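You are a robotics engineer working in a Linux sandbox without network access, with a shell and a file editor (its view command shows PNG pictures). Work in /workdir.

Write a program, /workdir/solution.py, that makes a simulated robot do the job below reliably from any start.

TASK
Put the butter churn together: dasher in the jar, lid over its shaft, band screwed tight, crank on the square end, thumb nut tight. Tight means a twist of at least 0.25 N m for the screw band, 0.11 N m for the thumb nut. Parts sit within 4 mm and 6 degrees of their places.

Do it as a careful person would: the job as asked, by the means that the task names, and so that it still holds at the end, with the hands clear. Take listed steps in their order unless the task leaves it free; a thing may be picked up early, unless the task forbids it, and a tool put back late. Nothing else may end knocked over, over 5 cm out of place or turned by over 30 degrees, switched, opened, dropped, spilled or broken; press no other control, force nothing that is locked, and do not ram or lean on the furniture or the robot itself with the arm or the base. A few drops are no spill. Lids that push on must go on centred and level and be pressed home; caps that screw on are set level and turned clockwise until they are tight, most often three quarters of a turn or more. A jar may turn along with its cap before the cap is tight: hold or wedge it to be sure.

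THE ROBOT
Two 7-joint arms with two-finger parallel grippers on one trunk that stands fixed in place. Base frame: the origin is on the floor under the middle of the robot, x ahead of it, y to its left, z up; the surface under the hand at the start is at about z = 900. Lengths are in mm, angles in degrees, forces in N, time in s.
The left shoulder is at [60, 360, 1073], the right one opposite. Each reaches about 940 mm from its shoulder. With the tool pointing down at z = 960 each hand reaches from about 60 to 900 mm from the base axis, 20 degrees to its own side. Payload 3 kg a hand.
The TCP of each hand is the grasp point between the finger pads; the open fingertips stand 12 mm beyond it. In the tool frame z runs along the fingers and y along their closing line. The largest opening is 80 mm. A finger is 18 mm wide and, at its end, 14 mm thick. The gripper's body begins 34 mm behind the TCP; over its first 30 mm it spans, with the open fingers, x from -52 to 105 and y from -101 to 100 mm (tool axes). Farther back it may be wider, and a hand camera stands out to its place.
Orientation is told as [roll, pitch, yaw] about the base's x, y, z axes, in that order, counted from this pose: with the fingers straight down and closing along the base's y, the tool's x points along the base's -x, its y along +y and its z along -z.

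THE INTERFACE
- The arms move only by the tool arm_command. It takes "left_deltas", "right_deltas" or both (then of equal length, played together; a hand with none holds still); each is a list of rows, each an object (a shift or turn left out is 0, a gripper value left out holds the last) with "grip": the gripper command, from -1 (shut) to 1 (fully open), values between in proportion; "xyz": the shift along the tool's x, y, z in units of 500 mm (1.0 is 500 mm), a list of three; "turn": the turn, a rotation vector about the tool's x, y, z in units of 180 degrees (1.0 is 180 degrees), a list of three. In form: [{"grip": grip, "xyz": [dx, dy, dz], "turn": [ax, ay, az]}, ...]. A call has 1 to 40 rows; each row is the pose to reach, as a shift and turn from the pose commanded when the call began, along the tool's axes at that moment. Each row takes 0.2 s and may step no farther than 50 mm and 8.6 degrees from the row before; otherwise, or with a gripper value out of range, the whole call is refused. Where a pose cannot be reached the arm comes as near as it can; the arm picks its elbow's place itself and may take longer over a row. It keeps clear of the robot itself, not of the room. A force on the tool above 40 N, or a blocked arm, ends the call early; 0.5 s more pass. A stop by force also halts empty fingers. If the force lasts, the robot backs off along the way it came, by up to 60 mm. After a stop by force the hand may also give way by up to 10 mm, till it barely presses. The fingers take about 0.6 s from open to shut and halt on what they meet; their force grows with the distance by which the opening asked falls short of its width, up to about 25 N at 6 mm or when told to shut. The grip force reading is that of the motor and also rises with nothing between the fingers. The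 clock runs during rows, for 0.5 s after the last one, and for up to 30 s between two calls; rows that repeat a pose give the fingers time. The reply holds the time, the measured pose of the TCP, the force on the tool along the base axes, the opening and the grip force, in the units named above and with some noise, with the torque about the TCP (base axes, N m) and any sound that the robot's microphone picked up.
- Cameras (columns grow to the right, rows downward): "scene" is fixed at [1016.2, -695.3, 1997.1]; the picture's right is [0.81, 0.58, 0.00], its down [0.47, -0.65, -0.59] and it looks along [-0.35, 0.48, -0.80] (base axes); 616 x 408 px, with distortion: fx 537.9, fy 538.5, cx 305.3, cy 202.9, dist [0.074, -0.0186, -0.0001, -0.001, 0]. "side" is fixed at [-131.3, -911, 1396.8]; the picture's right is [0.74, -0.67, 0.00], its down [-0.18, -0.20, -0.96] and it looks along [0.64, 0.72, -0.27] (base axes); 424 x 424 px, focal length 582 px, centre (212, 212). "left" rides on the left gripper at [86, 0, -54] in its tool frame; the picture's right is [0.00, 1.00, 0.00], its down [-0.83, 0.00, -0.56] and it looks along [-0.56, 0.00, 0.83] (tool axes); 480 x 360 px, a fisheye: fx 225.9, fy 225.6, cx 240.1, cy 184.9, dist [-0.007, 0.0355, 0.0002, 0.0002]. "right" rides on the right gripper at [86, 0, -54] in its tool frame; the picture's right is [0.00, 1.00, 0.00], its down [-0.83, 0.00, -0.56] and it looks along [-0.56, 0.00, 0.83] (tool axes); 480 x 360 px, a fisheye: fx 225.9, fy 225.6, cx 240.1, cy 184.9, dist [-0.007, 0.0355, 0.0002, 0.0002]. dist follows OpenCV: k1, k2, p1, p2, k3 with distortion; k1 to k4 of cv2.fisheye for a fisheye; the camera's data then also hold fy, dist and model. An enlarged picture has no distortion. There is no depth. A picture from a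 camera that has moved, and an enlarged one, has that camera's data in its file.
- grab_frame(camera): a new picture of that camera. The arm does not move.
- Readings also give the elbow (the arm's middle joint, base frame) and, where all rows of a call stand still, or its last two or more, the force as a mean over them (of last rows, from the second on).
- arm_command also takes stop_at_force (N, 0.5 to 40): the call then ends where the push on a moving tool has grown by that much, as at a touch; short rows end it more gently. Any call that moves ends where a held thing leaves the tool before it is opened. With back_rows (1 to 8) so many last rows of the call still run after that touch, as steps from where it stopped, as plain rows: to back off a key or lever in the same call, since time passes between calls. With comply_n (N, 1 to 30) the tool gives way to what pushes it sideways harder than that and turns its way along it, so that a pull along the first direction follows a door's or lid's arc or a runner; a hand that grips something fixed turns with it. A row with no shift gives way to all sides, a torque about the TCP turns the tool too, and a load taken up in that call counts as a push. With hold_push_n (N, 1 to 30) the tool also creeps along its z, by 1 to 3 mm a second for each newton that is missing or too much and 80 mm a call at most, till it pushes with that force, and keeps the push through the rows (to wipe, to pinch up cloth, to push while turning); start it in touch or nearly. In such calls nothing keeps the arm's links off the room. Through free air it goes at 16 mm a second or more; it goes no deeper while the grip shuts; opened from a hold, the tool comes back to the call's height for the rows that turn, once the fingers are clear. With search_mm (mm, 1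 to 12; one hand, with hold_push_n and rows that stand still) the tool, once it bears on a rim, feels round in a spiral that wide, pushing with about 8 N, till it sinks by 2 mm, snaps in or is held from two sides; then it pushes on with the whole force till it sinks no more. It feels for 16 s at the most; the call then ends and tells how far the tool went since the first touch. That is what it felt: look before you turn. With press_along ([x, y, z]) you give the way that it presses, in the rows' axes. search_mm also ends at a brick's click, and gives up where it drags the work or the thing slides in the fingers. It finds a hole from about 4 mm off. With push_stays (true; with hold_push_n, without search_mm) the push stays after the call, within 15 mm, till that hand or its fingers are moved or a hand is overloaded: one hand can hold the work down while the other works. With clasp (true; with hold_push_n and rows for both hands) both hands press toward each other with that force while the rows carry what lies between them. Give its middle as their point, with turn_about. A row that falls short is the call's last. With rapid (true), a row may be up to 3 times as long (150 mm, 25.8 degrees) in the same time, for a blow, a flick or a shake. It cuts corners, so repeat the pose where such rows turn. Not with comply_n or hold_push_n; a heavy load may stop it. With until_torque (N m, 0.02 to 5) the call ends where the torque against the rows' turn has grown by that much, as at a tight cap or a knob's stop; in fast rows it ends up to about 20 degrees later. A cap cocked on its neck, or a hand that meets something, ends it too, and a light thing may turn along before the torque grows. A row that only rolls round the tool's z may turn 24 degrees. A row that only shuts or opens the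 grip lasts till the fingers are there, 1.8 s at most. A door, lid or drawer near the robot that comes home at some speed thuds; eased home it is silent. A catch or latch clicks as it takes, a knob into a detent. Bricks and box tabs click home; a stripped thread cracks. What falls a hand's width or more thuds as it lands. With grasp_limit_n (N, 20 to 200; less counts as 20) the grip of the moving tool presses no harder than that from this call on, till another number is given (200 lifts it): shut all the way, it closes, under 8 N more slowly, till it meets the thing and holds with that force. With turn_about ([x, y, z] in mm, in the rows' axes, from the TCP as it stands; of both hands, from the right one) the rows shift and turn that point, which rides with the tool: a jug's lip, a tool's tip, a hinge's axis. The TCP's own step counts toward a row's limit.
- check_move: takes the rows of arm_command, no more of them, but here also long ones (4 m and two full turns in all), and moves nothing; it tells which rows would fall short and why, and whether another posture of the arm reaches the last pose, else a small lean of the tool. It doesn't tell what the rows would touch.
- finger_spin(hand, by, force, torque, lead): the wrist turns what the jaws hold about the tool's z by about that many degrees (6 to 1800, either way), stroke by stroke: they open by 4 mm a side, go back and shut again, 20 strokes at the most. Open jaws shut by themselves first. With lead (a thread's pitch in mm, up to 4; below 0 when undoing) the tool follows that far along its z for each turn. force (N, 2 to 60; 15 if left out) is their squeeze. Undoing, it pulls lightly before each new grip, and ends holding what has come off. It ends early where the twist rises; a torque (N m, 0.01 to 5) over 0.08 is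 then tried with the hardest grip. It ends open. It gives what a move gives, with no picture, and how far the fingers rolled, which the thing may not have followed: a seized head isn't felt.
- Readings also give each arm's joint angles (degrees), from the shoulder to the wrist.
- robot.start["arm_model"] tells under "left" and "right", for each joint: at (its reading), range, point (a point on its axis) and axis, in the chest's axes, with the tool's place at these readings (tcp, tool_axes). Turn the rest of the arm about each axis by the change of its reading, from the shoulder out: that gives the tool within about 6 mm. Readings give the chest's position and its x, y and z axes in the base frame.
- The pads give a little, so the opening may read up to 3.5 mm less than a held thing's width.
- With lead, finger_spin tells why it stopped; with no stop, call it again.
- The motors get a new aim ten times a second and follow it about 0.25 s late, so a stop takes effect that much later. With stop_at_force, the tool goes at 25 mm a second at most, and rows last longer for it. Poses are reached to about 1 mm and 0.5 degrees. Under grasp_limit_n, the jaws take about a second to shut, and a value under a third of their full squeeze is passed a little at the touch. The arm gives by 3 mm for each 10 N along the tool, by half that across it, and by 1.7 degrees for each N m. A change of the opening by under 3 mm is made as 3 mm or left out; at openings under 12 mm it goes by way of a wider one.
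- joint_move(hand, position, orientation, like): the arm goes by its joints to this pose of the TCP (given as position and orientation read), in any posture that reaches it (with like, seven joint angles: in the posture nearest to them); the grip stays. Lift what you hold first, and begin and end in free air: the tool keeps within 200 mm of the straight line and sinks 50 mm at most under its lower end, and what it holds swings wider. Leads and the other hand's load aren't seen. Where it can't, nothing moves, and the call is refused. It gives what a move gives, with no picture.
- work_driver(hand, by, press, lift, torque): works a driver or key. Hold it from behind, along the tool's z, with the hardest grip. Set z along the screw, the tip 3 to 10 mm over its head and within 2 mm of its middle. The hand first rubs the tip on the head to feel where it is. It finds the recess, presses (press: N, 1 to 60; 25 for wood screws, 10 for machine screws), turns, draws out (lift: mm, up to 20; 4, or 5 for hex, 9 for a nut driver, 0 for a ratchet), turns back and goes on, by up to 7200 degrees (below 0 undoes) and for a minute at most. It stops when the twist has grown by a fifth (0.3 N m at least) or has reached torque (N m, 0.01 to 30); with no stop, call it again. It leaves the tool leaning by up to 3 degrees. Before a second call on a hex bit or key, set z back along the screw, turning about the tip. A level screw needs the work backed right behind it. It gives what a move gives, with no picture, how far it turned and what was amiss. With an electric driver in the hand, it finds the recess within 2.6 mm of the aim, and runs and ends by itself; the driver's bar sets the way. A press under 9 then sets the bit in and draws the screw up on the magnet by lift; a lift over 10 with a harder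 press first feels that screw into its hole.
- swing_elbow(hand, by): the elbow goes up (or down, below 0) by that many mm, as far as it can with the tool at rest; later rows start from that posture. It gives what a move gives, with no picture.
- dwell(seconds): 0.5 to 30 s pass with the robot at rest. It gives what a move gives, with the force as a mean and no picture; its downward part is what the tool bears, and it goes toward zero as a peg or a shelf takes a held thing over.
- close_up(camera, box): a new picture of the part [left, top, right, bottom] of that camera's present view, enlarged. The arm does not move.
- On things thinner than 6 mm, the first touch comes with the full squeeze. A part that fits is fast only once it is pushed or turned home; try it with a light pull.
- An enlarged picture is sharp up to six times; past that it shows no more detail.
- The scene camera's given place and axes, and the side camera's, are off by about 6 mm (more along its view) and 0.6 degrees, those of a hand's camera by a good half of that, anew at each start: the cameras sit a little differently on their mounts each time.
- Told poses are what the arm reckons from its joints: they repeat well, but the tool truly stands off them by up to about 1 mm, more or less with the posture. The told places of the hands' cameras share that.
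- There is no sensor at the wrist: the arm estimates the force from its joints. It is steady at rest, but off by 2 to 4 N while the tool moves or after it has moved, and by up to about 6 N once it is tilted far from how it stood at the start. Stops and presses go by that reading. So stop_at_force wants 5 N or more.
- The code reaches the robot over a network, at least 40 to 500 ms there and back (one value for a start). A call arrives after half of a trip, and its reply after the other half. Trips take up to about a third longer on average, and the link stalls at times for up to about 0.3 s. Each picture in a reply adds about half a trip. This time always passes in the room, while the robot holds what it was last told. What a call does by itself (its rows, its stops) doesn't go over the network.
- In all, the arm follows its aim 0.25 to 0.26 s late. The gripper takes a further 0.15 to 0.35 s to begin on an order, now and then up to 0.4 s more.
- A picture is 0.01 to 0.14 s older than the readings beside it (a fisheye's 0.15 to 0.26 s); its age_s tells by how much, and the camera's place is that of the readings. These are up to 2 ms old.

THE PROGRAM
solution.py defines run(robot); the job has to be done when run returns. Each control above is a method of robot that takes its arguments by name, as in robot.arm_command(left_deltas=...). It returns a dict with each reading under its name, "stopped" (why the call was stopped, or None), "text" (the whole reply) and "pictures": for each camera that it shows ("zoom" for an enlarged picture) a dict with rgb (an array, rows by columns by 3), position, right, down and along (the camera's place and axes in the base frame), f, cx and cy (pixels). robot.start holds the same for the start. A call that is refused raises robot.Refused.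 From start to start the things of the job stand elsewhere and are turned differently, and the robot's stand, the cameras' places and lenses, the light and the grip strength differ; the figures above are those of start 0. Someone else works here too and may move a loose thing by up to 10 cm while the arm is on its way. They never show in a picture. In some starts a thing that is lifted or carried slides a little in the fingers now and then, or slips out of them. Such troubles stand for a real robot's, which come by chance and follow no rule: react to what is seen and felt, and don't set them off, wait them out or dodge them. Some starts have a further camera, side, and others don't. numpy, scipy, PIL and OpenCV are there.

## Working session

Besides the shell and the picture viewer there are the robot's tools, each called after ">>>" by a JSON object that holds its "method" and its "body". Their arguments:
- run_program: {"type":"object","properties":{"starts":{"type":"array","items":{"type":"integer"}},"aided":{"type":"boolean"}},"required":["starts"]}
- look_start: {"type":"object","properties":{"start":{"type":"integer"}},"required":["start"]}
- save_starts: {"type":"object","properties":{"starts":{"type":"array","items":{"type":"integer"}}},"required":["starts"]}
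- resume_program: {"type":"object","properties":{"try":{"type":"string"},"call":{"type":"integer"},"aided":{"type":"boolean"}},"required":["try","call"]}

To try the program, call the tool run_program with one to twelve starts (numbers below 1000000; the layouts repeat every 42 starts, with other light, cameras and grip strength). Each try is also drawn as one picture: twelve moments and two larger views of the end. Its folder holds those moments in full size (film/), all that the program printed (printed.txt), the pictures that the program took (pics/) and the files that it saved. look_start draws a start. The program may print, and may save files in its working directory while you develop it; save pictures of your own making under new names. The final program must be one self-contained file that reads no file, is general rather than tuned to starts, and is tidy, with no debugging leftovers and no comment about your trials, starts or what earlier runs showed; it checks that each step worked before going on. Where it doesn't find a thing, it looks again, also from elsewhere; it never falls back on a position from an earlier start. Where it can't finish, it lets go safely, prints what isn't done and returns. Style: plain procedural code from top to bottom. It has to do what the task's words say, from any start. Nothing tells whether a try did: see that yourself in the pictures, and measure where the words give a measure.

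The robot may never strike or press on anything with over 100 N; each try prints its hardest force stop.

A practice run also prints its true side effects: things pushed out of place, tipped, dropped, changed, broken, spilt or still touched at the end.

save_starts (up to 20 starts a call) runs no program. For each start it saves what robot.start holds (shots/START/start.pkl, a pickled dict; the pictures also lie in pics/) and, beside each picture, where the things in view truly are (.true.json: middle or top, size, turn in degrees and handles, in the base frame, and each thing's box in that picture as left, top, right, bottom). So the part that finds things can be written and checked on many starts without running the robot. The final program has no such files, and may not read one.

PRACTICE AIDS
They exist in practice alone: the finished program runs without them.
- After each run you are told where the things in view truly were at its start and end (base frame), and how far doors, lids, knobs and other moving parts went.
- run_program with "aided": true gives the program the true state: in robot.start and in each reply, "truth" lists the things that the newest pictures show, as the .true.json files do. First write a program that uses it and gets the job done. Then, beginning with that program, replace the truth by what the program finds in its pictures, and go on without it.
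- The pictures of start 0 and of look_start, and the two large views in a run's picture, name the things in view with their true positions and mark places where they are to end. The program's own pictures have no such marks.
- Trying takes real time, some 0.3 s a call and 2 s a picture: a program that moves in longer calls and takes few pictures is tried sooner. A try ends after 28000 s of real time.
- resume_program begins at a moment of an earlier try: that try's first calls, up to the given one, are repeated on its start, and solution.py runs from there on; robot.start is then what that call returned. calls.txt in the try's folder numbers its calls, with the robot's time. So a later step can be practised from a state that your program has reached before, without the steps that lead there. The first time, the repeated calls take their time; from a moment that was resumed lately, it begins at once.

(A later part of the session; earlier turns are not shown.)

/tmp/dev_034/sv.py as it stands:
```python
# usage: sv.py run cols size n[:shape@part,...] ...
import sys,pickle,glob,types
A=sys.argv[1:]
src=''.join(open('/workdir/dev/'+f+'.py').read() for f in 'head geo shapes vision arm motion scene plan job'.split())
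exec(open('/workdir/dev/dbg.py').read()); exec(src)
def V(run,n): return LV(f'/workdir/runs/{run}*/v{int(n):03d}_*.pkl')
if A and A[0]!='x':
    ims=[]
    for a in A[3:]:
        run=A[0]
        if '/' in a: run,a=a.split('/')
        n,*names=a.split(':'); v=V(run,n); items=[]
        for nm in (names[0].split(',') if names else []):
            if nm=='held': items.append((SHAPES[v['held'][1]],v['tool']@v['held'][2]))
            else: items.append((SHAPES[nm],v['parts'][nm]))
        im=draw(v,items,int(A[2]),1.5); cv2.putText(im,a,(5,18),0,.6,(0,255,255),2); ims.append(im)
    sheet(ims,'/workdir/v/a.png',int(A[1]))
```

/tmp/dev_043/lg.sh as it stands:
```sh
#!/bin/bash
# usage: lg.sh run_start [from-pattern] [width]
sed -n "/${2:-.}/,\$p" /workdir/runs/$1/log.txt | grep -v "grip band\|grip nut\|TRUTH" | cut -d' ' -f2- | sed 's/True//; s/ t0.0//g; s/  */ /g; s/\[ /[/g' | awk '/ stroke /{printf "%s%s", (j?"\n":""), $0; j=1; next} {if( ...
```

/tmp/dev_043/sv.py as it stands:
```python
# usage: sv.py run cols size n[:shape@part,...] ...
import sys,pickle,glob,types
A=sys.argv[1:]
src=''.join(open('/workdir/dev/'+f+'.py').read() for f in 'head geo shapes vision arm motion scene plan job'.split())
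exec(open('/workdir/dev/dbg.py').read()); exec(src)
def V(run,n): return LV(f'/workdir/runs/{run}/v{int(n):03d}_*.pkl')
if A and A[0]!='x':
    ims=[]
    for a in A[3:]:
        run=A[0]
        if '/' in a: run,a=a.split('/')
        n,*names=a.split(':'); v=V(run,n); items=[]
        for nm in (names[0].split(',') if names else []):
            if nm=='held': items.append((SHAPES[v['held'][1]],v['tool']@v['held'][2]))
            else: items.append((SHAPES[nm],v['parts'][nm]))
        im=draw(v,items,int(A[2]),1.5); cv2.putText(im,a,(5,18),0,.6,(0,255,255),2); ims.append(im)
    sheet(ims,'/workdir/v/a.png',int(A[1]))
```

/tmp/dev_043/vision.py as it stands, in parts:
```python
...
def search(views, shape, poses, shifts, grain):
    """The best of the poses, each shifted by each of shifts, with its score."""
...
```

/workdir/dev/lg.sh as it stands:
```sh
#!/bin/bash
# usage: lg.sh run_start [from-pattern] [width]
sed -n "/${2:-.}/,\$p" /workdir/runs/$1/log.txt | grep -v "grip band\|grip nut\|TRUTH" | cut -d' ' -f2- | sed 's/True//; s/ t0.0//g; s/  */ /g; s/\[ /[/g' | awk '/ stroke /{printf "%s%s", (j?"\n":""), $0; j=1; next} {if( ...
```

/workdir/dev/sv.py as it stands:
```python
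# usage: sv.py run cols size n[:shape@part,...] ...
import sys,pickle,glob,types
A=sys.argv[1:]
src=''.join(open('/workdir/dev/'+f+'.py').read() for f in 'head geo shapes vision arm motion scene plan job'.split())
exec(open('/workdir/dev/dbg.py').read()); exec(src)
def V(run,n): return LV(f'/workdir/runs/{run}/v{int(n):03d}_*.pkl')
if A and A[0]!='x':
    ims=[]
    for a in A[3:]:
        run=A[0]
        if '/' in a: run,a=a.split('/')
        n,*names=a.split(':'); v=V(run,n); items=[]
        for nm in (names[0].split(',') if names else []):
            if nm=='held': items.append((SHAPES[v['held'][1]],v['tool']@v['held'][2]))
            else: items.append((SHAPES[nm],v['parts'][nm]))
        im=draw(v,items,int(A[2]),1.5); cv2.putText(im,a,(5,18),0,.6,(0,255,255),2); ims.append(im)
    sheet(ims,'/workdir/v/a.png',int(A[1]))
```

>>> {"method": "run_program", "body": {"starts": [8,9,13,14,15,16,17,19,20,21,22,23], "aided": true}}

```text
start 8: the program ran to its end; ended at 1137 s after 575 calls; force stops 0; side effects: none; picture: runs/046_start8/film.png
truly, at the start (base frame, mm): churn jar middle [649.0, 1.0, 975.0], turned 151.0 degrees; wooden dasher middle [721.0, 129.0, 999.0], turned -111.0 degrees; churn lid middle [591.0, 168.0, 916.0], turned -93.0 degrees; crank middle [738.0, -310.0, 921.0], turned -41.0 degrees; screw band middle [735.0, -184.0, 908.0], turned 174.0 degrees; thumb nut middle [746.0, -63.0, 907.0], turned 12.0 degrees; mesh strainer middle [870.0, -341.0, 1018.0], turned -38.0 degrees
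truly, at the end (base frame, mm): churn jar middle [656.0, -1.0, 975.0], turned 50.0 degrees; wooden dasher middle [656.0, -1.0, 1006.0], turned -71.0 degrees; churn lid middle [656.0, 0.0, 1061.0], turned 146.0 degrees; crank middle [648.0, 25.0, 1101.0], turned 106.0 degrees; screw band middle [656.0, -1.0, 1046.0], turned -22.0 degrees; thumb nut middle [656.0, -1.0, 1101.0], turned 16.0 degrees
truly, parts that move: top drawer slides from 0 (shut) to 465 (open) mm: 0 at the start, 0 to 0 on the way, 0 at the end; second drawer slides from 0 (shut) to 465 (open) mm: 0 at the start, 0 to 0 on the way, 0 at the end
124 c68 v33 SETBACK the left hand did not get there (stopped in row 4 (left hand): the held thing left the tool; the commanded pose is now the measured one)
132 c73 v33 TRUTH jar[649, 1, 975]y151t0 dasher[649, 2, 1006]y-120t0 lid[593, 168, 916]y-102t0 band[735, -184, 908]y174t0 crank[738, -310, 921]y-41t0 nut[746, -63, 907]y12t0
201 c108 v51 SETBACK the lid is not where it was
211 c113 v51 TRUTH jar[649, 1, 975]y151t0 dasher[649, 2, 1006]y-120t0 lid[650, 103, 916]y-108t0 band[735, -184, 908]y174t0 crank[738, -310, 921]y-41t0 nut[746, -63, 907]y12t0
540 c285 v105 SETBACK the right hand did not get there (stopped in row 4 (right hand): the held thing left the tool; the commanded pose is now the measured one)
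548 c290 v105 TRUTH jar[657, -3, 975]y54t0 dasher[658, -4, 1006]y140t0 lid[658, -3, 1061]y151t0 band[657, -3, 1046]y-17t0 crank[708, -289, 921]y-38t0 nut[746, -63, 907]y12t0
1136 c575 v177 TRUTH jar[656, -1, 975]y50t0 dasher[656, -1, 1006]y-71t0 lid[656, 0, 1061]y146t0 band[656, -1, 1046]y-22t0 crank[648, 25, 1101]y106t0 nut[656, -1, 1101]y16t0

start 9: the program ran to its end; ended at 1171 s after 605 calls; force stops 0; side effects: none; picture: runs/046_start9/film.png
truly, at the start (base frame, mm): churn jar middle [555.0, 68.0, 975.0], turned 49.0 degrees; wooden dasher middle [644.0, 200.0, 999.0], turned 55.0 degrees; churn lid middle [545.0, 256.0, 916.0], turned -159.0 degrees; crank middle [675.0, 84.0, 921.0], turned 71.0 degrees; screw band middle [597.0, -171.0, 908.0], turned -41.0 degrees; thumb nut middle [578.0, -47.0, 907.0], turned 15.0 degrees; mesh strainer middle [770.0, -241.0, 1018.0], turned -38.0 degrees; measuring cup middle [820.0, 240.0, 926.0], turned -15.0 degrees
truly, at the end (base frame, mm): churn jar middle [558.0, 75.0, 975.0], turned 25.0 degrees; wooden dasher middle [558.0, 74.0, 1006.0], turned 163.0 degrees; churn lid middle [558.0, 75.0, 1061.0], turned 179.0 degrees; crank middle [548.0, 49.0, 1101.0], turned -112.0 degrees; screw band middle [558.0, 75.0, 1046.0], turned -156.0 degrees; thumb nut middle [558.0, 74.0, 1101.0], turned 44.0 degrees
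truly, parts that move: slow cooker dial turns from 0 (shut) to 180 (open) degrees: 0 at the start, 0 to 0 on the way, 0 at the end; top drawer slides from 0 (shut) to 465 (open) mm: 0 at the start, 0 to 0 on the way, 0 at the end; second drawer slides from 0 (shut) to 465 (open) mm: 0 at the start, 0 to 0 on the way, 0 at the end; third drawer slides from 0 (shut) to 465 (open) mm: 0 at the start, 0 to 0 on the way, 0 at the end
61 c39 v21 SETBACK the left hand did not get there (stopped in row 4 (left hand): the held thing left the tool; the commanded pose is now the measured one)
68 c44 v21 TRUTH jar[555, 68, 975]y49t0 dasher[644, 200, 999]y54t0 lid[545, 256, 916]y-159t0 band[597, -171, 908]y-41t0 crank[675, 84, 921]y71t0 nut[578, -47, 907]y15t0
137 c83 v40 SETBACK the left hand did not get there (stopped in row 4 (left hand): the held thing left the tool; the commanded pose is now the measured one)
143 c88 v40 TRUTH jar[555, 68, 975]y49t0 dasher[646, 198, 999]y56t0 lid[545, 256, 916]y-159t0 band[597, -171, 908]y-41t0 crank[675, 84, 921]y71t0 nut[578, -47, 907]y15t0
507 c268 v102 SETBACK something is in the way of the left hand
515 c273 v102 TRUTH jar[552, 75, 975]y36t0 dasher[551, 75, 1006]y54t0 lid[551, 75, 1061]y-170t0 band[552, 75, 1046]y-145t0 crank[675, 84, 921]y71t0 nut[578, -47, 907]y15t0
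1170 c605 v193 TRUTH jar[558, 75, 975]y25t0 dasher[558, 74, 1006]y163t0 lid[558, 75, 1061]y179t0 band[558, 75, 1046]y-156t0 crank[548, 49, 1101]y-112t0 nut[558, 74, 1101]y44t0

start 13: the program ran to its end; ended at 961 s after 472 calls; force stops 0; side effects: none; picture: runs/046_start13/film.png
truly, at the start (base frame, mm): churn jar middle [672.0, 7.0, 975.0], turned 135.0 degrees; wooden dasher middle [731.0, 138.0, 999.0], turned 72.0 degrees; churn lid middle [613.0, 131.0, 916.0], turned -114.0 degrees; crank middle [700.0, -175.0, 921.0], turned -167.0 degrees; screw band middle [605.0, -120.0, 908.0], turned -6.0 degrees; thumb nut middle [597.0, -304.0, 907.0], turned -74.0 degrees; sponge middle [850.0, 310.0, 916.0]; measuring cup middle [870.0, 140.0, 926.0], turned -15.0 degrees; mesh strainer middle [820.0, -341.0, 1018.0], turned -38.0 degrees
truly, at the end (base frame, mm): churn jar middle [679.0, 5.0, 975.0], turned 40.0 degrees; wooden dasher middle [678.0, 5.0, 1006.0], turned -25.0 degrees; churn lid middle [679.0, 5.0, 1061.0], turned 112.0 degrees; crank middle [668.0, -20.0, 1101.0], turned -112.0 degrees; screw band middle [679.0, 5.0, 1046.0], turned 149.0 degrees; thumb nut middle [678.0, 5.0, 1101.0], turned -157.0 degrees
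truly, parts that move: top drawer slides from 0 (shut) to 465 (open) mm: 0 at the start, 0 to 0 on the way, 0 at the end
960 c472 v126 TRUTH jar[679, 5, 975]y40t0 dasher[678, 5, 1006]y-25t0 lid[679, 5, 1061]y112t0 band[679, 5, 1046]y149t0 crank[668, -20, 1101]y-112t0 nut[678, 5, 1101]y-157t0

start 14: the program ran to its end; ended at 887 s after 501 calls; force stops 0; side effects: none; picture: runs/046_start14/film.png
truly, at the start (base frame, mm): churn jar middle [592.0, 46.0, 975.0], turned -114.0 degrees; wooden dasher middle [672.0, 161.0, 999.0], turned -3.0 degrees; churn lid middle [520.0, 207.0, 916.0], turned 14.0 degrees; crank middle [698.0, -120.0, 921.0], turned -92.0 degrees; screw band middle [583.0, -233.0, 908.0], turned -26.0 degrees; thumb nut middle [534.0, -95.0, 907.0], turned -6.0 degrees; mesh strainer middle [770.0, -291.0, 1018.0], turned -38.0 degrees; mixing bowl middle [811.0, -324.0, 974.0], turned -90.0 degrees; measuring cup middle [820.0, 190.0, 926.0], turned -15.0 degrees
truly, at the end (base frame, mm): churn jar middle [600.0, 55.0, 975.0], turned 148.0 degrees; wooden dasher middle [600.0, 56.0, 1006.0], turned 158.0 degrees; churn lid middle [600.0, 55.0, 1061.0], turned -90.0 degrees; crank middle [590.0, 30.0, 1101.0], turned -113.0 degrees; screw band middle [600.0, 55.0, 1046.0], turned 163.0 degrees; thumb nut middle [600.0, 55.0, 1101.0], turned 90.0 degrees
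truly, parts that move: slow cooker dial turns from 0 (shut) to 180 (open) degrees: 0 at the start, 0 to 0 on the way, 0 at the end; top drawer slides from 0 (shut) to 465 (open) mm: 0 at the start, 0 to 0 on the way, 0 at the end; second drawer slides from 0 (shut) to 465 (open) mm: 0 at the start, 0 to 0 on the way, 0 at the end; left pantry cupboard door turns from 0 (shut) to 108 (open) degrees: 0 at the start, 0 to 0 on the way, 0 at the end
101 c67 v33 SETBACK the left hand did not get there (stopped in row 4 (left hand): the held thing left the tool; the commanded pose is now the measured one)
109 c72 v33 TRUTH jar[592, 46, 975]y-114t0 dasher[593, 46, 1006]y5t0 lid[518, 210, 916]y4t0 band[583, -233, 908]y-26t0 crank[698, -120, 921]y-92t0 nut[534, -95, 907]y-6t0
886 c501 v142 TRUTH jar[600, 55, 975]y148t0 dasher[600, 56, 1006]y158t0 lid[600, 55, 1061]y-90t0 band[600, 55, 1046]y163t0 crank[590, 30, 1101]y-113t0 nut[600, 55, 1101]y90t0

start 15: the program ran to its end; ended at 833 s after 440 calls; force stops 0; side effects: none; picture: runs/046_start15/film.png
truly, at the start (base frame, mm): churn jar middle [636.0, -123.0, 975.0], turned -12.0 degrees; wooden dasher middle [757.0, 49.0, 999.0], turned 60.0 degrees; churn lid middle [662.0, 141.0, 916.0], turned -40.0 degrees; crank middle [624.0, -342.0, 921.0], turned 100.0 degrees; screw band middle [756.0, -120.0, 908.0], turned 166.0 degrees; thumb nut middle [796.0, -247.0, 907.0], turned 130.0 degrees
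truly, at the end (base frame, mm): churn jar middle [640.0, -125.0, 975.0], turned -173.0 degrees; wooden dasher middle [639.0, -124.0, 1006.0], turned -75.0 degrees; churn lid middle [639.0, -125.0, 1061.0], turned 157.0 degrees; crank middle [631.0, -99.0, 1101.0], turned 107.0 degrees; screw band middle [640.0, -125.0, 1046.0], turned 149.0 degrees; thumb nut middle [639.0, -124.0, 1101.0], turned -7.0 degrees
truly, parts that move: top drawer slides from 0 (shut) to 465 (open) mm: 0 at the start, 0 to 0 on the way, 0 at the end
832 c440 v120 TRUTH jar[640, -125, 975]y-173t0 dasher[639, -124, 1006]y-75t0 lid[639, -125, 1061]y157t0 band[640, -125, 1046]y149t0 crank[631, -99, 1101]y107t0 nut[639, -124, 1101]y-7t0

start 16: the program ran to its end; ended at 963 s after 458 calls; force stops 0; side effects: none; picture: runs/046_start16/film.png
truly, at the start (base frame, mm): churn jar middle [719.0, -54.0, 975.0], turned 45.0 degrees; wooden dasher middle [580.0, -92.0, 999.0], turned 149.0 degrees; churn lid middle [733.0, 202.0, 916.0], turned 108.0 degrees; crank middle [639.0, -187.0, 921.0], turned -9.0 degrees; screw band middle [632.0, 105.0, 908.0], turned -120.0 degrees; thumb nut middle [737.0, -266.0, 907.0], turned 127.0 degrees
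truly, at the end (base frame, mm): churn jar middle [722.0, -60.0, 975.0], turned -36.0 degrees; wooden dasher middle [722.0, -60.0, 1006.0], turned -101.0 degrees; churn lid middle [722.0, -59.0, 1061.0], turned 30.0 degrees; crank middle [728.0, -33.0, 1101.0], turned 77.0 degrees; screw band middle [722.0, -60.0, 1046.0], turned 62.0 degrees; thumb nut middle [722.0, -60.0, 1101.0], turned 122.0 degrees
truly, parts that move: top drawer slides from 0 (shut) to 465 (open) mm: 0 at the start, 0 to 0 on the way, 0 at the end; second drawer slides from 0 (shut) to 465 (open) mm: 0 at the start, 0 to 0 on the way, 0 at the end
962 c458 v126 TRUTH jar[722, -60, 975]y-36t0 dasher[722, -60, 1006]y-101t0 lid[722, -59, 1061]y30t0 band[722, -60, 1046]y62t0 crank[728, -33, 1101]y77t0 nut[722, -60, 1101]y122t0

start 17: the program ran to its end; ended at 1243 s after 564 calls; force stops 0; side effects: none; picture: runs/046_start17/film.png
truly, at the start (base frame, mm): churn jar middle [586.0, 279.0, 975.0], turned 171.0 degrees; wooden dasher middle [701.0, 246.0, 999.0], turned 33.0 degrees; churn lid middle [593.0, 171.0, 916.0], turned -174.0 degrees; crank middle [669.0, -204.0, 921.0], turned 83.0 degrees; screw band middle [610.0, 13.0, 908.0], turned -180.0 degrees; thumb nut middle [749.0, 43.0, 907.0], turned -38.0 degrees; mesh strainer middle [820.0, -241.0, 1018.0], turned -38.0 degrees; mixing bowl middle [861.0, -274.0, 974.0], turned -90.0 degrees
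truly, at the end (base frame, mm): churn jar middle [593.0, 290.0, 975.0], turned 136.0 degrees; wooden dasher middle [593.0, 289.0, 1006.0], turned 156.0 degrees; churn lid middle [593.0, 289.0, 1061.0], turned 157.0 degrees; crank middle [583.0, 264.0, 1101.0], turned -112.0 degrees; screw band middle [593.0, 290.0, 1046.0], turned 45.0 degrees; thumb nut middle [593.0, 289.0, 1101.0], turned 1.0 degrees
truly, parts that move: slow cooker dial turns from 0 (shut) to 180 (open) degrees: 0 at the start, 0 to 0 on the way, 0 at the end; top drawer slides from 0 (shut) to 465 (open) mm: 0 at the start, 0 to 0 on the way, 0 at the end; second drawer slides from 0 (shut) to 465 (open) mm: 0 at the start, 0 to 0 on the way, 0 at the end
122 c63 v32 SETBACK the lid is not where it was
132 c68 v32 TRUTH jar[586, 279, 975]y171t0 dasher[586, 279, 1006]y25t0 lid[585, 107, 916]y-172t0 band[610, 13, 908]y-180t0 crank[669, -204, 921]y83t0 nut[749, 43, 907]y-38t0
563 c258 v91 SETBACK the dasher is not where it was
589 c269 v91 TRUTH jar[587, 288, 975]y152t0 dasher[588, 289, 1007]y-5t2 lid[587, 287, 1061]y173t0 band[587, 288, 1046]y61t0 crank[586, 35, 921]y87t0 nut[749, 43, 907]y-38t0
1241 c564 v165 TRUTH jar[593, 290, 975]y136t0 dasher[593, 289, 1006]y156t0 lid[593, 289, 1061]y157t0 band[593, 290, 1046]y45t0 crank[583, 264, 1101]y-112t0 nut[593, 289, 1101]y1t0

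start 19: the program ran to its end; ended at 1129 s after 546 calls; force stops 1, the hardest at 41 N; side effects: none; picture: runs/046_start19/film.png
truly, at the start (base frame, mm): churn jar middle [573.0, 4.0, 975.0], turned -18.0 degrees; wooden dasher middle [595.0, 117.0, 999.0], turned 162.0 degrees; churn lid middle [596.0, -183.0, 916.0], turned -10.0 degrees; crank middle [711.0, -228.0, 921.0], turned 91.0 degrees; screw band middle [684.0, -73.0, 908.0], turned 176.0 degrees; thumb nut middle [732.0, 13.0, 907.0], turned 14.0 degrees; mesh strainer middle [820.0, -341.0, 1018.0], turned -38.0 degrees; measuring cup middle [870.0, 140.0, 926.0], turned -15.0 degrees; mixing bowl middle [861.0, -374.0, 974.0], turned -90.0 degrees; sponge middle [850.0, 310.0, 916.0]
truly, at the end (base frame, mm): churn jar middle [573.0, -16.0, 975.0], turned -41.0 degrees; wooden dasher middle [574.0, -17.0, 1006.0], turned -110.0 degrees; churn lid middle [573.0, -17.0, 1061.0], turned -33.0 degrees; crank middle [563.0, -42.0, 1101.0], turned -115.0 degrees; screw band middle [573.0, -16.0, 1046.0], turned 66.0 degrees; thumb nut middle [574.0, -17.0, 1101.0], turned -2.0 degrees
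truly, parts that move: top drawer slides from 0 (shut) to 465 (open) mm: 0 at the start, 0 to 0 on the way, 0 at the end; second drawer slides from 0 (shut) to 465 (open) mm: 0 at the start, 0 to 0 on the way, 0 at the end
166 c89 v42 SETBACK the band is not where it was
174 c94 v42 TRUTH jar[573, 4, 975]y-18t0 dasher[573, 4, 1006]y165t0 lid[573, 5, 1061]y-10t0 band[741, -70, 908]y179t0 crank[711, -228, 921]y91t0 nut[732, 13, 907]y14t0
409 c203 v80 SETBACK something is in the way of the right hand
416 c208 v80 TRUTH jar[568, -12, 975]y-140t0 dasher[567, -13, 1006]y43t0 lid[568, -12, 1061]y-131t0 band[568, -12, 1046]y-28t0 crank[711, -228, 921]y91t0 nut[732, 13, 907]y14t0
1128 c546 v161 TRUTH jar[573, -16, 975]y-41t0 dasher[574, -17, 1006]y-110t0 lid[573, -17, 1061]y-33t0 band[573, -16, 1046]y66t0 crank[563, -42, 1101]y-115t0 nut[574, -17, 1101]y-2t0

start 20: the program ran to its end; ended at 556 s after 341 calls; force stops 0; side effects: none; picture: runs/046_start20/film.png
truly, at the start (base frame, mm): churn jar middle [537.0, 13.0, 975.0], turned 52.0 degrees; wooden dasher middle [661.0, 24.0, 999.0], turned 143.0 degrees; churn lid middle [550.0, 129.0, 916.0], turned -97.0 degrees; crank middle [606.0, -314.0, 921.0], turned 20.0 degrees; screw band middle [547.0, -232.0, 908.0], turned 21.0 degrees; thumb nut middle [527.0, -127.0, 907.0], turned 67.0 degrees; measuring cup middle [820.0, 190.0, 926.0], turned -15.0 degrees; sponge middle [800.0, 360.0, 916.0]; mesh strainer middle [770.0, -291.0, 1018.0], turned -38.0 degrees; spoon middle [810.0, 70.0, 909.0], turned 10.0 degrees; lid middle [980.0, 90.0, 1031.0], turned -55.0 degrees; mixing bowl middle [811.0, -324.0, 974.0], turned -90.0 degrees; heavy cream carton middle [980.0, 90.0, 966.0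], turned -55.0 degrees; top drawer middle [695.0, 125.0, 778.0], slid to 0.0 (shut 0.0, open 465.0); raisin dish middle [980.0, 210.0, 923.0], turned -90.0 degrees; salt shaker middle [766.0, -444.0, 935.0], turned -90.0 degrees
truly, at the end (base frame, mm): churn jar middle [540.0, 10.0, 975.0], turned -93.0 degrees; wooden dasher middle [541.0, 10.0, 1006.0], turned -2.0 degrees; churn lid middle [541.0, 11.0, 1061.0], turned 120.0 degrees; crank middle [570.0, 9.0, 1098.0], turned -2.0 degrees; screw band middle [540.0, 10.0, 1046.0], turned 139.0 degrees; thumb nut middle [509.0, -141.0, 910.0], turned 126.0 degrees; spoon middle [810.0, 70.0, 909.0], turned 10.0 degrees; mesh strainer middle [770.0, -291.0, 1018.0], turned -38.0 degrees; measuring cup middle [820.0, 190.0, 926.0], turned -15.0 degrees; mixing bowl middle [811.0, -324.0, 974.0], turned -90.0 degrees; lid middle [980.0, 90.0, 1031.0], turned -55.0 degrees; top drawer middle [695.0, 125.0, 778.0], slid to 0.0 (shut 0.0, open 465.0)
truly, parts that move: top drawer slides from 0 (shut) to 465 (open) mm: 0 at the start, 0 to 0 on the way, 0 at the end
365 c202 v74 SETBACK the right hand did not get there (stopped in row 4 (right hand): the held thing left the tool; the commanded pose is now the measured one)
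372 c207 v74 TRUTH jar[540, 10, 975]y-93t0 dasher[541, 10, 1006]y-2t0 lid[541, 11, 1061]y120t0 band[540, 10, 1046]y139t0 crank[570, 9, 1098]y-2t7 nut[509, -141, 910]y126t90
463 c270 v107 SETBACK the nut is not where it was
473 c275 v107 TRUTH jar[540, 10, 975]y-93t0 dasher[541, 10, 1006]y-2t0 lid[541, 11, 1061]y120t0 band[540, 10, 1046]y139t0 crank[570, 9, 1098]y-2t7 nut[509, -141, 910]y126t90
554 c340 v141 SETBACK the nut does not sit right
554 c341 v141 TRUTH jar[540, 10, 975]y-93t0 dasher[541, 10, 1006]y-2t0 lid[541, 11, 1061]y120t0 band[540, 10, 1046]y139t0 crank[570, 9, 1098]y-2t7 nut[509, -141, 910]y126t90

start 21: the program ran to its end; ended at 916 s after 529 calls; force stops 0; side effects: none; picture: runs/046_start21/film.png
truly, at the start (base frame, mm): churn jar middle [609.0, 13.0, 975.0], turned 71.0 degrees; wooden dasher middle [739.0, -18.0, 999.0], turned -112.0 degrees; churn lid middle [562.0, 141.0, 916.0], turned 104.0 degrees; crank middle [711.0, -126.0, 921.0], turned -1.0 degrees; screw band middle [603.0, -175.0, 908.0], turned -28.0 degrees; thumb nut middle [688.0, 119.0, 907.0], turned 109.0 degrees; mesh strainer middle [820.0, -291.0, 1018.0], turned -38.0 degrees
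truly, at the end (base frame, mm): churn jar middle [618.0, 23.0, 975.0], turned -47.0 degrees; wooden dasher middle [618.0, 22.0, 1006.0], turned 72.0 degrees; churn lid middle [618.0, 22.0, 1061.0], turned -17.0 degrees; crank middle [608.0, -3.0, 1101.0], turned -112.0 degrees; screw band middle [618.0, 23.0, 1046.0], turned 115.0 degrees; thumb nut middle [618.0, 22.0, 1101.0], turned -67.0 degrees
truly, parts that move: top drawer slides from 0 (shut) to 465 (open) mm: 0 at the start, 0 to 0 on the way, 0 at the end; slow cooker dial turns from 0 (shut) to 180 (open) degrees: 0 at the start, 0 to 0 on the way, 0 at the end
78 c58 v30 SETBACK the dasher does not sit right
87 c63 v30 TRUTH jar[609, 13, 975]y71t0 dasher[609, 14, 1006]y-115t0 lid[562, 141, 916]y104t0 band[603, -175, 908]y-28t0 crank[711, -126, 921]y-1t0 nut[688, 119, 907]y109t0
916 c529 v157 TRUTH jar[618, 23, 975]y-47t0 dasher[618, 22, 1006]y72t0 lid[618, 22, 1061]y-17t0 band[618, 23, 1046]y115t0 crank[608, -3, 1101]y-112t0 nut[618, 22, 1101]y-67t0

start 22: the program ran to its end; ended at 835 s after 487 calls; force stops 0; side effects: none; picture: runs/046_start22/film.png
truly, at the start (base frame, mm): churn jar middle [645.0, -34.0, 975.0], turned 95.0 degrees; wooden dasher middle [679.0, 81.0, 999.0], turned 149.0 degrees; churn lid middle [623.0, -178.0, 916.0], turned 157.0 degrees; crank middle [725.0, -235.0, 921.0], turned -13.0 degrees; screw band middle [583.0, -351.0, 908.0], turned 59.0 degrees; thumb nut middle [531.0, -91.0, 907.0], turned -162.0 degrees; mesh strainer middle [820.0, -391.0, 1018.0], turned -38.0 degrees
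truly, at the end (base frame, mm): churn jar middle [647.0, -38.0, 975.0], turned 12.0 degrees; wooden dasher middle [647.0, -37.0, 1006.0], turned -160.0 degrees; churn lid middle [647.0, -38.0, 1061.0], turned 65.0 degrees; crank middle [638.0, -12.0, 1101.0], turned 108.0 degrees; screw band middle [647.0, -38.0, 1046.0], turned -115.0 degrees; thumb nut middle [647.0, -37.0, 1101.0], turned -162.0 degrees
truly, parts that move: top drawer slides from 0 (shut) to 465 (open) mm: 0 at the start, 0 to 0 on the way, 0 at the end; second drawer slides from 0 (shut) to 465 (open) mm: 0 at the start, 0 to 0 on the way, 0 at the end; left pantry cupboard door turns from 0 (shut) to 108 (open) degrees: 0 at the start, 0 to 0 on the way, 0 at the end
365 c222 v77 SETBACK the nut is not where it was
373 c227 v77 TRUTH jar[647, -39, 975]y14t0 dasher[647, -39, 1006]y73t0 lid[647, -39, 1061]y66t0 band[647, -39, 1046]y-114t0 crank[675, -48, 1098]y-17t7 nut[531, -91, 907]y-162t0
834 c487 v139 TRUTH jar[647, -38, 975]y12t0 dasher[647, -37, 1006]y-160t0 lid[647, -38, 1061]y65t0 band[647, -38, 1046]y-115t0 crank[638, -12, 1101]y108t0 nut[647, -37, 1101]y-162t0

start 23: the program ran to its end; ended at 942 s after 452 calls; force stops 0; side effects: none; picture: runs/046_start23/film.png
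truly, at the start (base frame, mm): churn jar middle [709.0, -19.0, 975.0], turned -172.0 degrees; wooden dasher middle [645.0, 132.0, 999.0], turned -78.0 degrees; churn lid middle [689.0, -149.0, 916.0], turned -165.0 degrees; crank middle [613.0, -102.0, 921.0], turned 67.0 degrees; screw band middle [637.0, -273.0, 908.0], turned -133.0 degrees; thumb nut middle [765.0, -266.0, 907.0], turned 118.0 degrees
truly, at the end (base frame, mm): churn jar middle [715.0, -21.0, 975.0], turned 98.0 degrees; wooden dasher middle [715.0, -21.0, 1006.0], turned -98.0 degrees; churn lid middle [715.0, -20.0, 1061.0], turned 100.0 degrees; crank middle [720.0, 6.0, 1101.0], turned 77.0 degrees; screw band middle [715.0, -21.0, 1046.0], turned 36.0 degrees; thumb nut middle [715.0, -21.0, 1101.0], turned 32.0 degrees
truly, parts that move: top drawer slides from 0 (shut) to 465 (open) mm: 0 at the start, 0 to 0 on the way, 0 at the end; second drawer slides from 0 (shut) to 465 (open) mm: 0 at the start, 0 to 0 on the way, 0 at the end
941 c452 v121 TRUTH jar[715, -21, 975]y98t0 dasher[715, -21, 1006]y-98t0 lid[715, -20, 1061]y100t0 band[715, -21, 1046]y36t0 crank[720, 6, 1101]y77t0 nut[715, -21, 1101]y32t0
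```

```bash
cd /workdir/dev; grep -B7 "SETBACK something" ../runs/046_start9/log.txt | cut -c1-200; echo; grep -B12 "SETBACK something" ../runs/046_start19/log.txt | cut -c1-200; echo; grep -B6 "SETBACK the dasher" ../runs/046_start17/log.txt | cut -c1-200; echo;  grep -B6 "SETBACK" ../runs/046_start21/log.txt | cut -c1-200; grep -B3 "SETBACK" ../runs/046_start22/log.txt | cut -c1-200; grep -l "crack" ../runs/046*/log.txt
```

```text
476 c256 v99 open 0.02 0.51
483 c259 v100 follow band (551.9 75.6 1037.3 y8.2 t0.0) 0.95
483 c259 v100 pointer (551.5 75.6 906.8 y50.5 t0.0) {0.5 0.6 -0.4 y-4 t0}
492 c262 v100 CHECKPOINT band_tight
492 c262 v100 PLAN crank left relay 13 [ 684.  111.  933. -130.   -0.] [588. 324. 933. -91.  -0.] [30. 39.]
499 c265 v101 see crank (667.4 58.4 901.2 y71.3 t0.0) 0.92 {1.1 0.2 1.2 y0 t0}
504 c267 v102 see crank (667.3 58.4 901.1 y71.3 t0.0) 0.87 {1.0 0.1 1.1 y0 t0}
507 c268 v102 SETBACK something is in the way of the left hand

373 c189 v78 stroke 130 True [  -5.44    1.25   -1.45 -129.68] [-1.8  1.  11.7] 0.04 rel 190 jar -30 67.80 [-1.9 -0.6  0.6]
375 c190 v78 open 0.08 -0.04
379 c192 v79 follow band (577.2 6.1 1038.2 y15.3 t0.0) 0.95
379 c192 v79 pointer (576.8 6.2 907.6 y69.1 t0.0) {-1.2 0.2 0.3 y-83 t0}
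383 c194 v79 grip band 68.20 39.60
388 c195 v79 stroke 130 True [  -3.29    0.06   -8.78 -129.86] [-1.5  0.6 -1.3] -0.10 rel 113 jar -80 68.20 [-2.3 -0.9  2.6]
389 c196 v79 open -0.22 0.12
394 c198 v80 follow band (580.8 6.0 1037.1 y15.3 t0.0) 0.99
394 c198 v80 pointer (581.0 5.7 907.3 y99.1 t0.0) {0.0 -0.3 0.1 y-4 t0}
398 c200 v80 grip band 68.20 39.30
403 c201 v80 stroke 130 False [ -17.55   16.15   -8.09 -125.32] [-1.1  0.5  2.3] 0.07 rel 111 jar 157 68.40 [-1.1 -0.8  1.2]
404 c202 v80 open -0.07 0.14
409 c203 v80 SETBACK something is in the way of the right hand

549 c248 v86 grip crank 18.90 25.90
556 c252 v87 held crank [-0.  -0.   0.   0.  -0.3  0.8] [ 3.4  0.2 -3.2  0.2 -3.   2.5] 0.85 0.63 {0.4 -1.7 -0.5 y-1 t0} {-0.4 -4.2 -5.1 y1 t0}
560 c255 v89 see churn (587.4 286.9 899.7 y5.0 t0.0) 0.69 {0.4 -1.1 -0.3 y-147 t0}
560 c255 v89 see dasher (586.4 287.2 907.4 y50.1 t0.0) 0.45 {-1.6 -1.8 -0.8 y55 t2}
563 c257 v90 held crank [-0.   0.1 -0.   0.1 -0.  -0. ] [-0.   0.1 -0.   0.2  0.  -0. ] 0.88 0.88 {0.3 -0.8 0.2 y0 t0} {0.3 -0.8 0.2 y0 t0}
563 c258 v91 see dasher (586.6 287.0 907.7 y44.7 t0.0) 0.43 {-1.4 -2.0 -0.6 y50 t2}
563 c258 v91 SETBACK the dasher is not where it was

58 c46 v25 see jar (608.3 13.4 899.5 y5.0 t0.0) 0.74 {-0.7 0.4 -0.5 y-66 t0}
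60 c49 v27 held dasher [ 0.3  0.  -0.2  0.  -0.1  0. ] [ 0.7 -0.  -1.1  0.   0.1  0.1] 0.74 0.76 {-1.3 -0.5 1.8 y-180 t0} {-0.6 0.0 0.9 y-180 t0}
60 c50 v28 see jar (608.4 13.5 899.2 y5.0 t0.0) 0.70 {-0.6 0.5 -0.8 y-66 t0}
73 c52 v28 lower 3.40 [0.9 0.1 1.6] 9.10
74 c53 v28 lower 3.40 [ 1.4 -0.4  0.9] 9.10
78 c58 v30 seated dasher (608.1 13.5 909.0 y62.9 t0.0) 0.54 over 3.1 {-0.8 -0.5 1.8 y178 t0}
78 c58 v30 SETBACK the dasher does not sit right
354 c217 v75 PLAN nut right  2 [532. -92. 917.  60.  15.] [ 646.  -40. 1117.   56.   15.] [30. 42.]
361 c220 v76 see nut (532.0 -92.4 900.7 y-5.0 t0.0) 0.81 {1.0 -1.4 0.7 y157 t0}
365 c222 v77 see nut (531.3 -92.5 901.5 y-5.0 t0.0) 0.53 {0.3 -1.5 1.5 y157 t0}
365 c222 v77 SETBACK the nut is not where it was
```

```bash
cd /workdir/dev; for s in 8 9 13 14 15 16 17 19 21 22 23; do echo -n "$s g$(grep 'grip nut' ../runs/046_start$s/log.txt | tail -n1 | awk '{print int($7)}'): "; ./lg.sh 046_start$s "PLAN turn nut" 250 | grep stroke | tail -n 11 | sed -E 's/.*stroke ([0-9]+) .*rel ([0-9]+) crank -?[0-9]+ ([0-9.]+) .* d(-?[0-9.]+).*/\1:\2\/\4/' | tr '\n' ' '; echo; done
```

```text
8 g41: 21:52/0.08 45:7/0.13 45:323/0.14 45:315/-0.01 45:311/0.02 45:276/0.21 8:273/0.34 14:269/0.44 20:269/0.42 14:270/0.55 28:270/0.26 
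9 g22: 71:258/0.01 45:228/0.09 45:185/0.09 45:180/-0.01 45:179/0.02 45:179/0.01 8:180/0.26 14:179/0.22 20:179/0.22 14:176/0.23 28:157/0.19 
13 g31: 14:88/0.06 45:49/0.08 45:5/0.08 45:359/-0.01 45:336/0.23 45:320/0.11 8:318/0.29 14:315/0.38 20:314/0.26 14:315/0.40 28:314/0.19 
14 g42: 121:342/0.04 45:302/0.09 45:273/0.08 45:231/0.20 45:224/0.02 45:223/-0.02 8:222/0.22 14:220/0.31 20:211/0.23 14:210/-0.04 28:203/0.23 
15 g44: 160:0/0.07 45:320/0.10 45:276/0.16 45:269/0.02 45:270/0.01 45:269/-0.02 8:269/0.25 14:264/0.30 20:257/0.17 14:257/0.07 28:248/0.15 
16 g24: 85:154/0.04 45:114/0.09 45:90/0.19 45:46/0.12 45:45/0.10 45:44/0.14 8:45/0.28 14:44/0.20 20:45/0.23 14:45/0.26 28:45/0.16 
17 g26: 27:202/0.11 45:179/0.00 45:140/0.18 45:134/0.00 45:135/0.00 45:135/0.00 8:135/0.20 14:134/0.26 20:129/0.27 14:126/0.16 28:113/0.19 
19 g39: 52:231/0.08 45:188/0.08 45:143/0.10 45:135/0.00 45:135/-0.07 45:134/-0.01 8:134/0.19 14:134/0.50 20:135/0.40 14:131/0.18 28:113/0.19 
21 g34: 86:142/0.07 45:97/0.10 45:53/0.08 45:45/-0.04 45:45/-0.05 45:45/0.01 8:44/0.28 14:44/0.37 20:45/0.29 14:45/0.31 28:44/0.20 
22 g24: 41:212/0.08 45:183/0.11 45:140/0.12 45:134/0.00 45:130/0.01 45:96/0.16 8:90/0.10 14:90/0.25 20:89/0.15 14:90/0.31 28:89/0.15 
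23 g36: 118:78/0.00 45:42/0.07 45:359/0.28 45:318/0.35 45:314/0.23 45:315/0.23 8:315/0.40 14:314/0.28 20:314/0.11 14:314/0.30 28:314/0.13 
```

```bash
cd /workdir/dev; grep "^c18[89] \|^c19[3-9] \|^c20[0-3] " ../runs/046_start19/joints.txt; grep "PLAN turn band" ../runs/046_start19/log.txt; ./lg.sh 046_start19 "PLAN turn band" 170 | grep "stroke" | head -8; cat ../runs/04[46]_start*/log.txt | grep "stroke [0-9]* " | awk '$5>=40' | python3 -c "
import sys,re
import numpy as np
r=[]
for l in sys.stdin:
    m=re.search(r'stroke (\d+) \w+ \[([^\]]*)\] \[([^\]]*)\].* (jar|crank) ',l)
    if m: r.append([m[4]=='jar',int(m[1])]+[float(x) for x in m[2].split()+m[3].split()])
r=np.array(r)
for j in (1,0):
    a=r[(r[:,0]==j)&((r[:,1]!=45))]; print(len(a),np.percentile(a[:,4],[0,1,5,25,50,75,100]),np.percentile(a[:,8],[0,1,5,50,100]))
"
```

```text
c188 right [579.9, 2.6, 1058.1, -19.9, -49.8, 0.2] [-5.8, 51.4, 50.8, 64.9, 5.2, 105.1, 61.5]
c189 right [574.0, 4.4, 1055.9, 210.4, -50.4, 0.1] [-10.9, 21.7, 64.5, 120.7, 80.7, -29.2, 98.2]
c193 right [579.4, 5.0, 1056.8, -20.0, -50.2, -0.0] [-2.2, 49.2, 44.1, 64.2, 9.9, 105.8, 59.1]
c194 right [579.5, 5.2, 1056.8, -20.1, -50.3, -0.1] [-2.1, 49.3, 44.1, 64.1, 9.9, 105.9, 59.2]
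c195 right [576.1, 5.4, 1047.3, 209.6, -49.5, -0.7] [0.6, 17.1, 50.6, 120.9, 82.7, -23.4, 100.9]
c196 right [574.8, 5.2, 1048.4, 210.2, -49.9, 0.1] [0.6, 16.8, 50.7, 121.7, 80.4, -24.0, 103.1]
c197 right [579.5, 5.3, 1055.7, -20.3, -50.0, -0.3] [-3.9, 50.5, 47.6, 64.5, 7.3, 105.3, 60.7]
c199 right [582.9, 5.8, 1055.8, -20.3, -50.0, -0.2] [-3.4, 51.2, 47.4, 62.9, 7.1, 105.9, 60.8]
c200 right [583.0, 5.4, 1055.4, -19.9, -49.8, 0.3] [-3.6, 51.0, 47.4, 63.5, 7.1, 105.4, 60.4]
c201 right [565.4, 21.4, 1046.9, 211.3, -49.0, -4.4] [1.0, 15.3, 50.1, 121.7, 83.0, -17.5, 100.6]
c202 right [565.1, 21.9, 1046.7, 211.6, -49.0, -3.9] [1.2, 15.4, 50.1, 121.7, 82.9, -17.9, 100.6]
c203 right [583.6, 4.2, 1053.9, -20.2, -50.8, 0.1] [-2.0, 50.5, 44.2, 62.6, 9.6, 106.4, 59.4]
323 c167 v73 PLAN turn band right -50 -20.00 130 110 82 190
459 c238 v96 PLAN turn band right -50 -20.00 120 90 82 190
c177 v76 stroke 130 [-3.56 -0.44 -8.7 -129.98] [-1.4 0.8 -1.5] -0.12 rel 77 jar -20 68.00 [-1.9 -0.1 0.1] o-0.01 d-0.11 | (577.7 2.6 1040.9 y15.3) 0.97
c183 v77 stroke 130 [-5.89 0.62 -3.73 -129.77] [-4.1 2.7 1.8] -0.01 rel 316 jar -27 67.80 [-0.3 -0.9 -0.1] o-0.13 d0.12 | (577.3 3.9 1039.4 y15.3) 0.95
c189 v78 stroke 130 [-5.44 1.25 -1.45 -129.68] [-1.8 1. 11.7] 0.04 rel 190 jar -30 67.80 [-1.9 -0.6 0.6] o0.08 d-0.04 | (577.2 6.1 1038.2 y15.3) 0.95
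c195 v79 stroke 130 [-3.29 0.06 -8.78 -129.86] [-1.5 0.6 -1.3] -0.10 rel 113 jar -80 68.20 [-2.3 -0.9 2.6] o-0.22 d0.12 | (580.8 6.0 1037.1 y15.3) 0.99
c201 v80 stroke 130 False [-17.55 16.15 -8.09 -125.32] [-1.1 0.5 2.3] 0.07 rel 111 jar 157 68.40 [-1.1 -0.8 1.2] o-0.07 d0.14
c248 v99 stroke 120 [-3.69 -0.77 -0.66 -119.84] [0.7 0.5 5.3] -0.13 rel 111 jar 101 67.80 [-2. 0.5 -0.2] o0.06 d-0.19 | (569.7 -12.6 1036.8 y15.3) 0.99
c254 v100 stroke 120 [-4.06 -0.99 -2.37 -119.99] [0.2 -3.7 12.2] 0.29 rel 111 jar -19 68.00 [-3.2 0.6 -1. ] o-0.08 d0.37 | (570.9 -12.3 1037.1 y15.3) 0.99
c265 v101 stroke 12 [-1.07 0.29 0.03 -10.34] [4.5 -0.3 1.2] 0.36 rel 108 jar -27 67.50 [-1.5 1.1 31.1] o-0.26 d0.62
175 [-9.95   -9.5864 -6.312  -1.905  -1.12   -0.59    0.27  ] [-1.5    0.994  5.67   9.2   17.8  ]
314 [-2.17   -2.0805 -1.417  -0.77   -0.51   -0.17    0.49  ] [ 5.8    6.626  7.3    8.9   12.1  ]
```

```bash
cd /workdir/dev; cat > st.py <<'F'
import glob,re,sys,collections,numpy as np
D=collections.defaultdict(list)
for f in sorted(glob.glob('/workdir/runs/%s_start*/log.txt'%sys.argv[1])):
    cur=None;held=False
    for l in open(f):
        w=l.split()
        if w[3]=='PLAN': cur=w[4];held=False
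        if w[3]=='grip': held=True
        if w[3]=='SETBACK': cur='recover'
        m=re.search(r'(see|seated|follow|pointer) (\w+ )?\([^)]*\) ([\d.]+)',l)
        if m: D[(m[1],m[2],'for '+cur if held and m[1]=='see' else '')].append((float(m[3]),f[14:-8].replace('_start','/')+':'+w[2]))
for k,v in D.items():
    v.sort(); print(*k,len(v),'med %.2f'%v[len(v)//2][0],' '.join('%.2f(%s)'%x for x in v[:6]))
F
python3 st.py 046; python3 sv.py 046_start22 4 330 76:nut 77:nut 046_start21/29:dasher 046_start21/30:dasher 046_start17/88:dasher 046_start17/89:dasher 046_start17/91:dasher 046_start20/107:nut
```

```text
see dasher   42 med 0.89 0.84(046/21:v21) 0.85(046/19:v21) 0.85(046/22:v19) 0.85(046/22:v20) 0.85(046/22:v21) 0.85(046/23:v20)
see churn  for dasher 12 med 0.78 0.73(046/19:v25) 0.74(046/21:v25) 0.76(046/16:v25) 0.76(046/17:v25) 0.77(046/22:v25) 0.77(046/23:v25)
see jar  for dasher 24 med 0.76 0.70(046/21:v28) 0.71(046/19:v28) 0.71(046/22:v28) 0.73(046/15:v28) 0.73(046/19:v25) 0.74(046/17:v28)
seated dasher   13 med 0.81 0.54(046/21:v30) 0.68(046/21:v64) 0.77(046/19:v30) 0.79(046/13:v30) 0.79(046/15:v30) 0.79(046/22:v30)
see lid   46 med 0.85 0.08(046/8:v51) 0.26(046/17:v32) 0.65(046/15:v32) 0.68(046/21:v66) 0.69(046/16:v33) 0.72(046/8:v70)
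see churn  for lid 12 med 0.76 0.72(046/15:v36) 0.72(046/17:v54) 0.72(046/20:v36) 0.72(046/21:v70) 0.73(046/14:v55) 0.75(046/23:v36)
see dasher  for lid 24 med 0.86 0.79(046/17:v54) 0.79(046/17:v56) 0.79(046/22:v36) 0.81(046/22:v38) 0.83(046/14:v57) 0.84(046/9:v76)
seated lid   12 med 0.88 0.79(046/14:v59) 0.81(046/16:v40) 0.81(046/17:v58) 0.82(046/19:v40) 0.85(046/8:v77) 0.87(046/22:v40)
see band   44 med 0.96 0.12(046/19:v42) 0.61(046/21:v76) 0.87(046/16:v42) 0.87(046/22:v42) 0.89(046/15:v43) 0.90(046/19:v64)
see churn  for band 12 med 0.75 0.62(046/22:v46) 0.68(046/16:v46) 0.70(046/8:v83) 0.71(046/23:v46) 0.72(046/17:v64) 0.74(046/20:v46)
see lid  for band 36 med 0.78 0.64(046/22:v46) 0.66(046/8:v87) 0.68(046/20:v48) 0.68(046/22:v48) 0.69(046/22:v50) 0.69(046/8:v85)
seated band   12 med 0.88 0.81(046/17:v70) 0.82(046/19:v73) 0.85(046/16:v52) 0.86(046/23:v52) 0.87(046/13:v52) 0.87(046/20:v52)
follow band   142 med 0.93 0.86(046/13:v53) 0.87(046/13:v54) 0.87(046/13:v55) 0.88(046/14:v73) 0.88(046/14:v75) 0.89(046/14:v74)
see crank   56 med 0.90 0.61(046/22:v67) 0.65(046/15:v66) 0.72(046/17:v109) 0.76(046/17:v83) 0.76(046/23:v68) 0.77(046/13:v67)
see churn  for crank 13 med 0.68 0.58(046/14:v90) 0.61(046/22:v71) 0.62(046/23:v71) 0.65(046/21:v105) 0.67(046/15:v70) 0.67(046/20:v67)
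see dasher  for crank 26 med 0.72 0.43(046/17:v91) 0.45(046/17:v89) 0.63(046/23:v73) 0.65(046/13:v76) 0.67(046/23:v71) 0.68(046/21:v105)
seated crank   12 med 0.85 0.69(046/23:v75) 0.75(046/14:v94) 0.77(046/20:v71) 0.78(046/17:v117) 0.82(046/8:v131) 0.83(046/21:v109)
see nut   39 med 0.71 0.40(046/20:v107) 0.53(046/22:v77) 0.59(046/14:v96) 0.60(046/9:v149) 0.62(046/17:v119) 0.62(046/20:v73)
see churn  for nut 12 med 0.61 0.48(046/16:v86) 0.51(046/8:v137) 0.57(046/14:v100) 0.59(046/16:v81) 0.59(046/19:v121) 0.59(046/21:v115)
see dasher  for nut 24 med 0.80 0.62(046/8:v137) 0.65(046/16:v88) 0.66(046/22:v101) 0.70(046/13:v86) 0.71(046/16:v83) 0.71(046/8:v139)
seated nut   12 med 0.70 0.24(046/20:v141) 0.63(046/16:v90) 0.65(046/19:v125) 0.68(046/15:v84) 0.68(046/23:v85) 0.69(046/9:v157)
follow nut   213 med 0.80 0.58(046/22:v121) 0.65(046/21:v141) 0.65(046/22:v117) 0.65(046/8:v153) 0.66(046/8:v175) 0.68(046/14:v126)
pointer None  191 med 0.84 0.58(046/8:v173) 0.60(046/8:v175) 0.64(046/16:v96) 0.65(046/14:v130) 0.66(046/8:v147) 0.67(046/19:v129)
```

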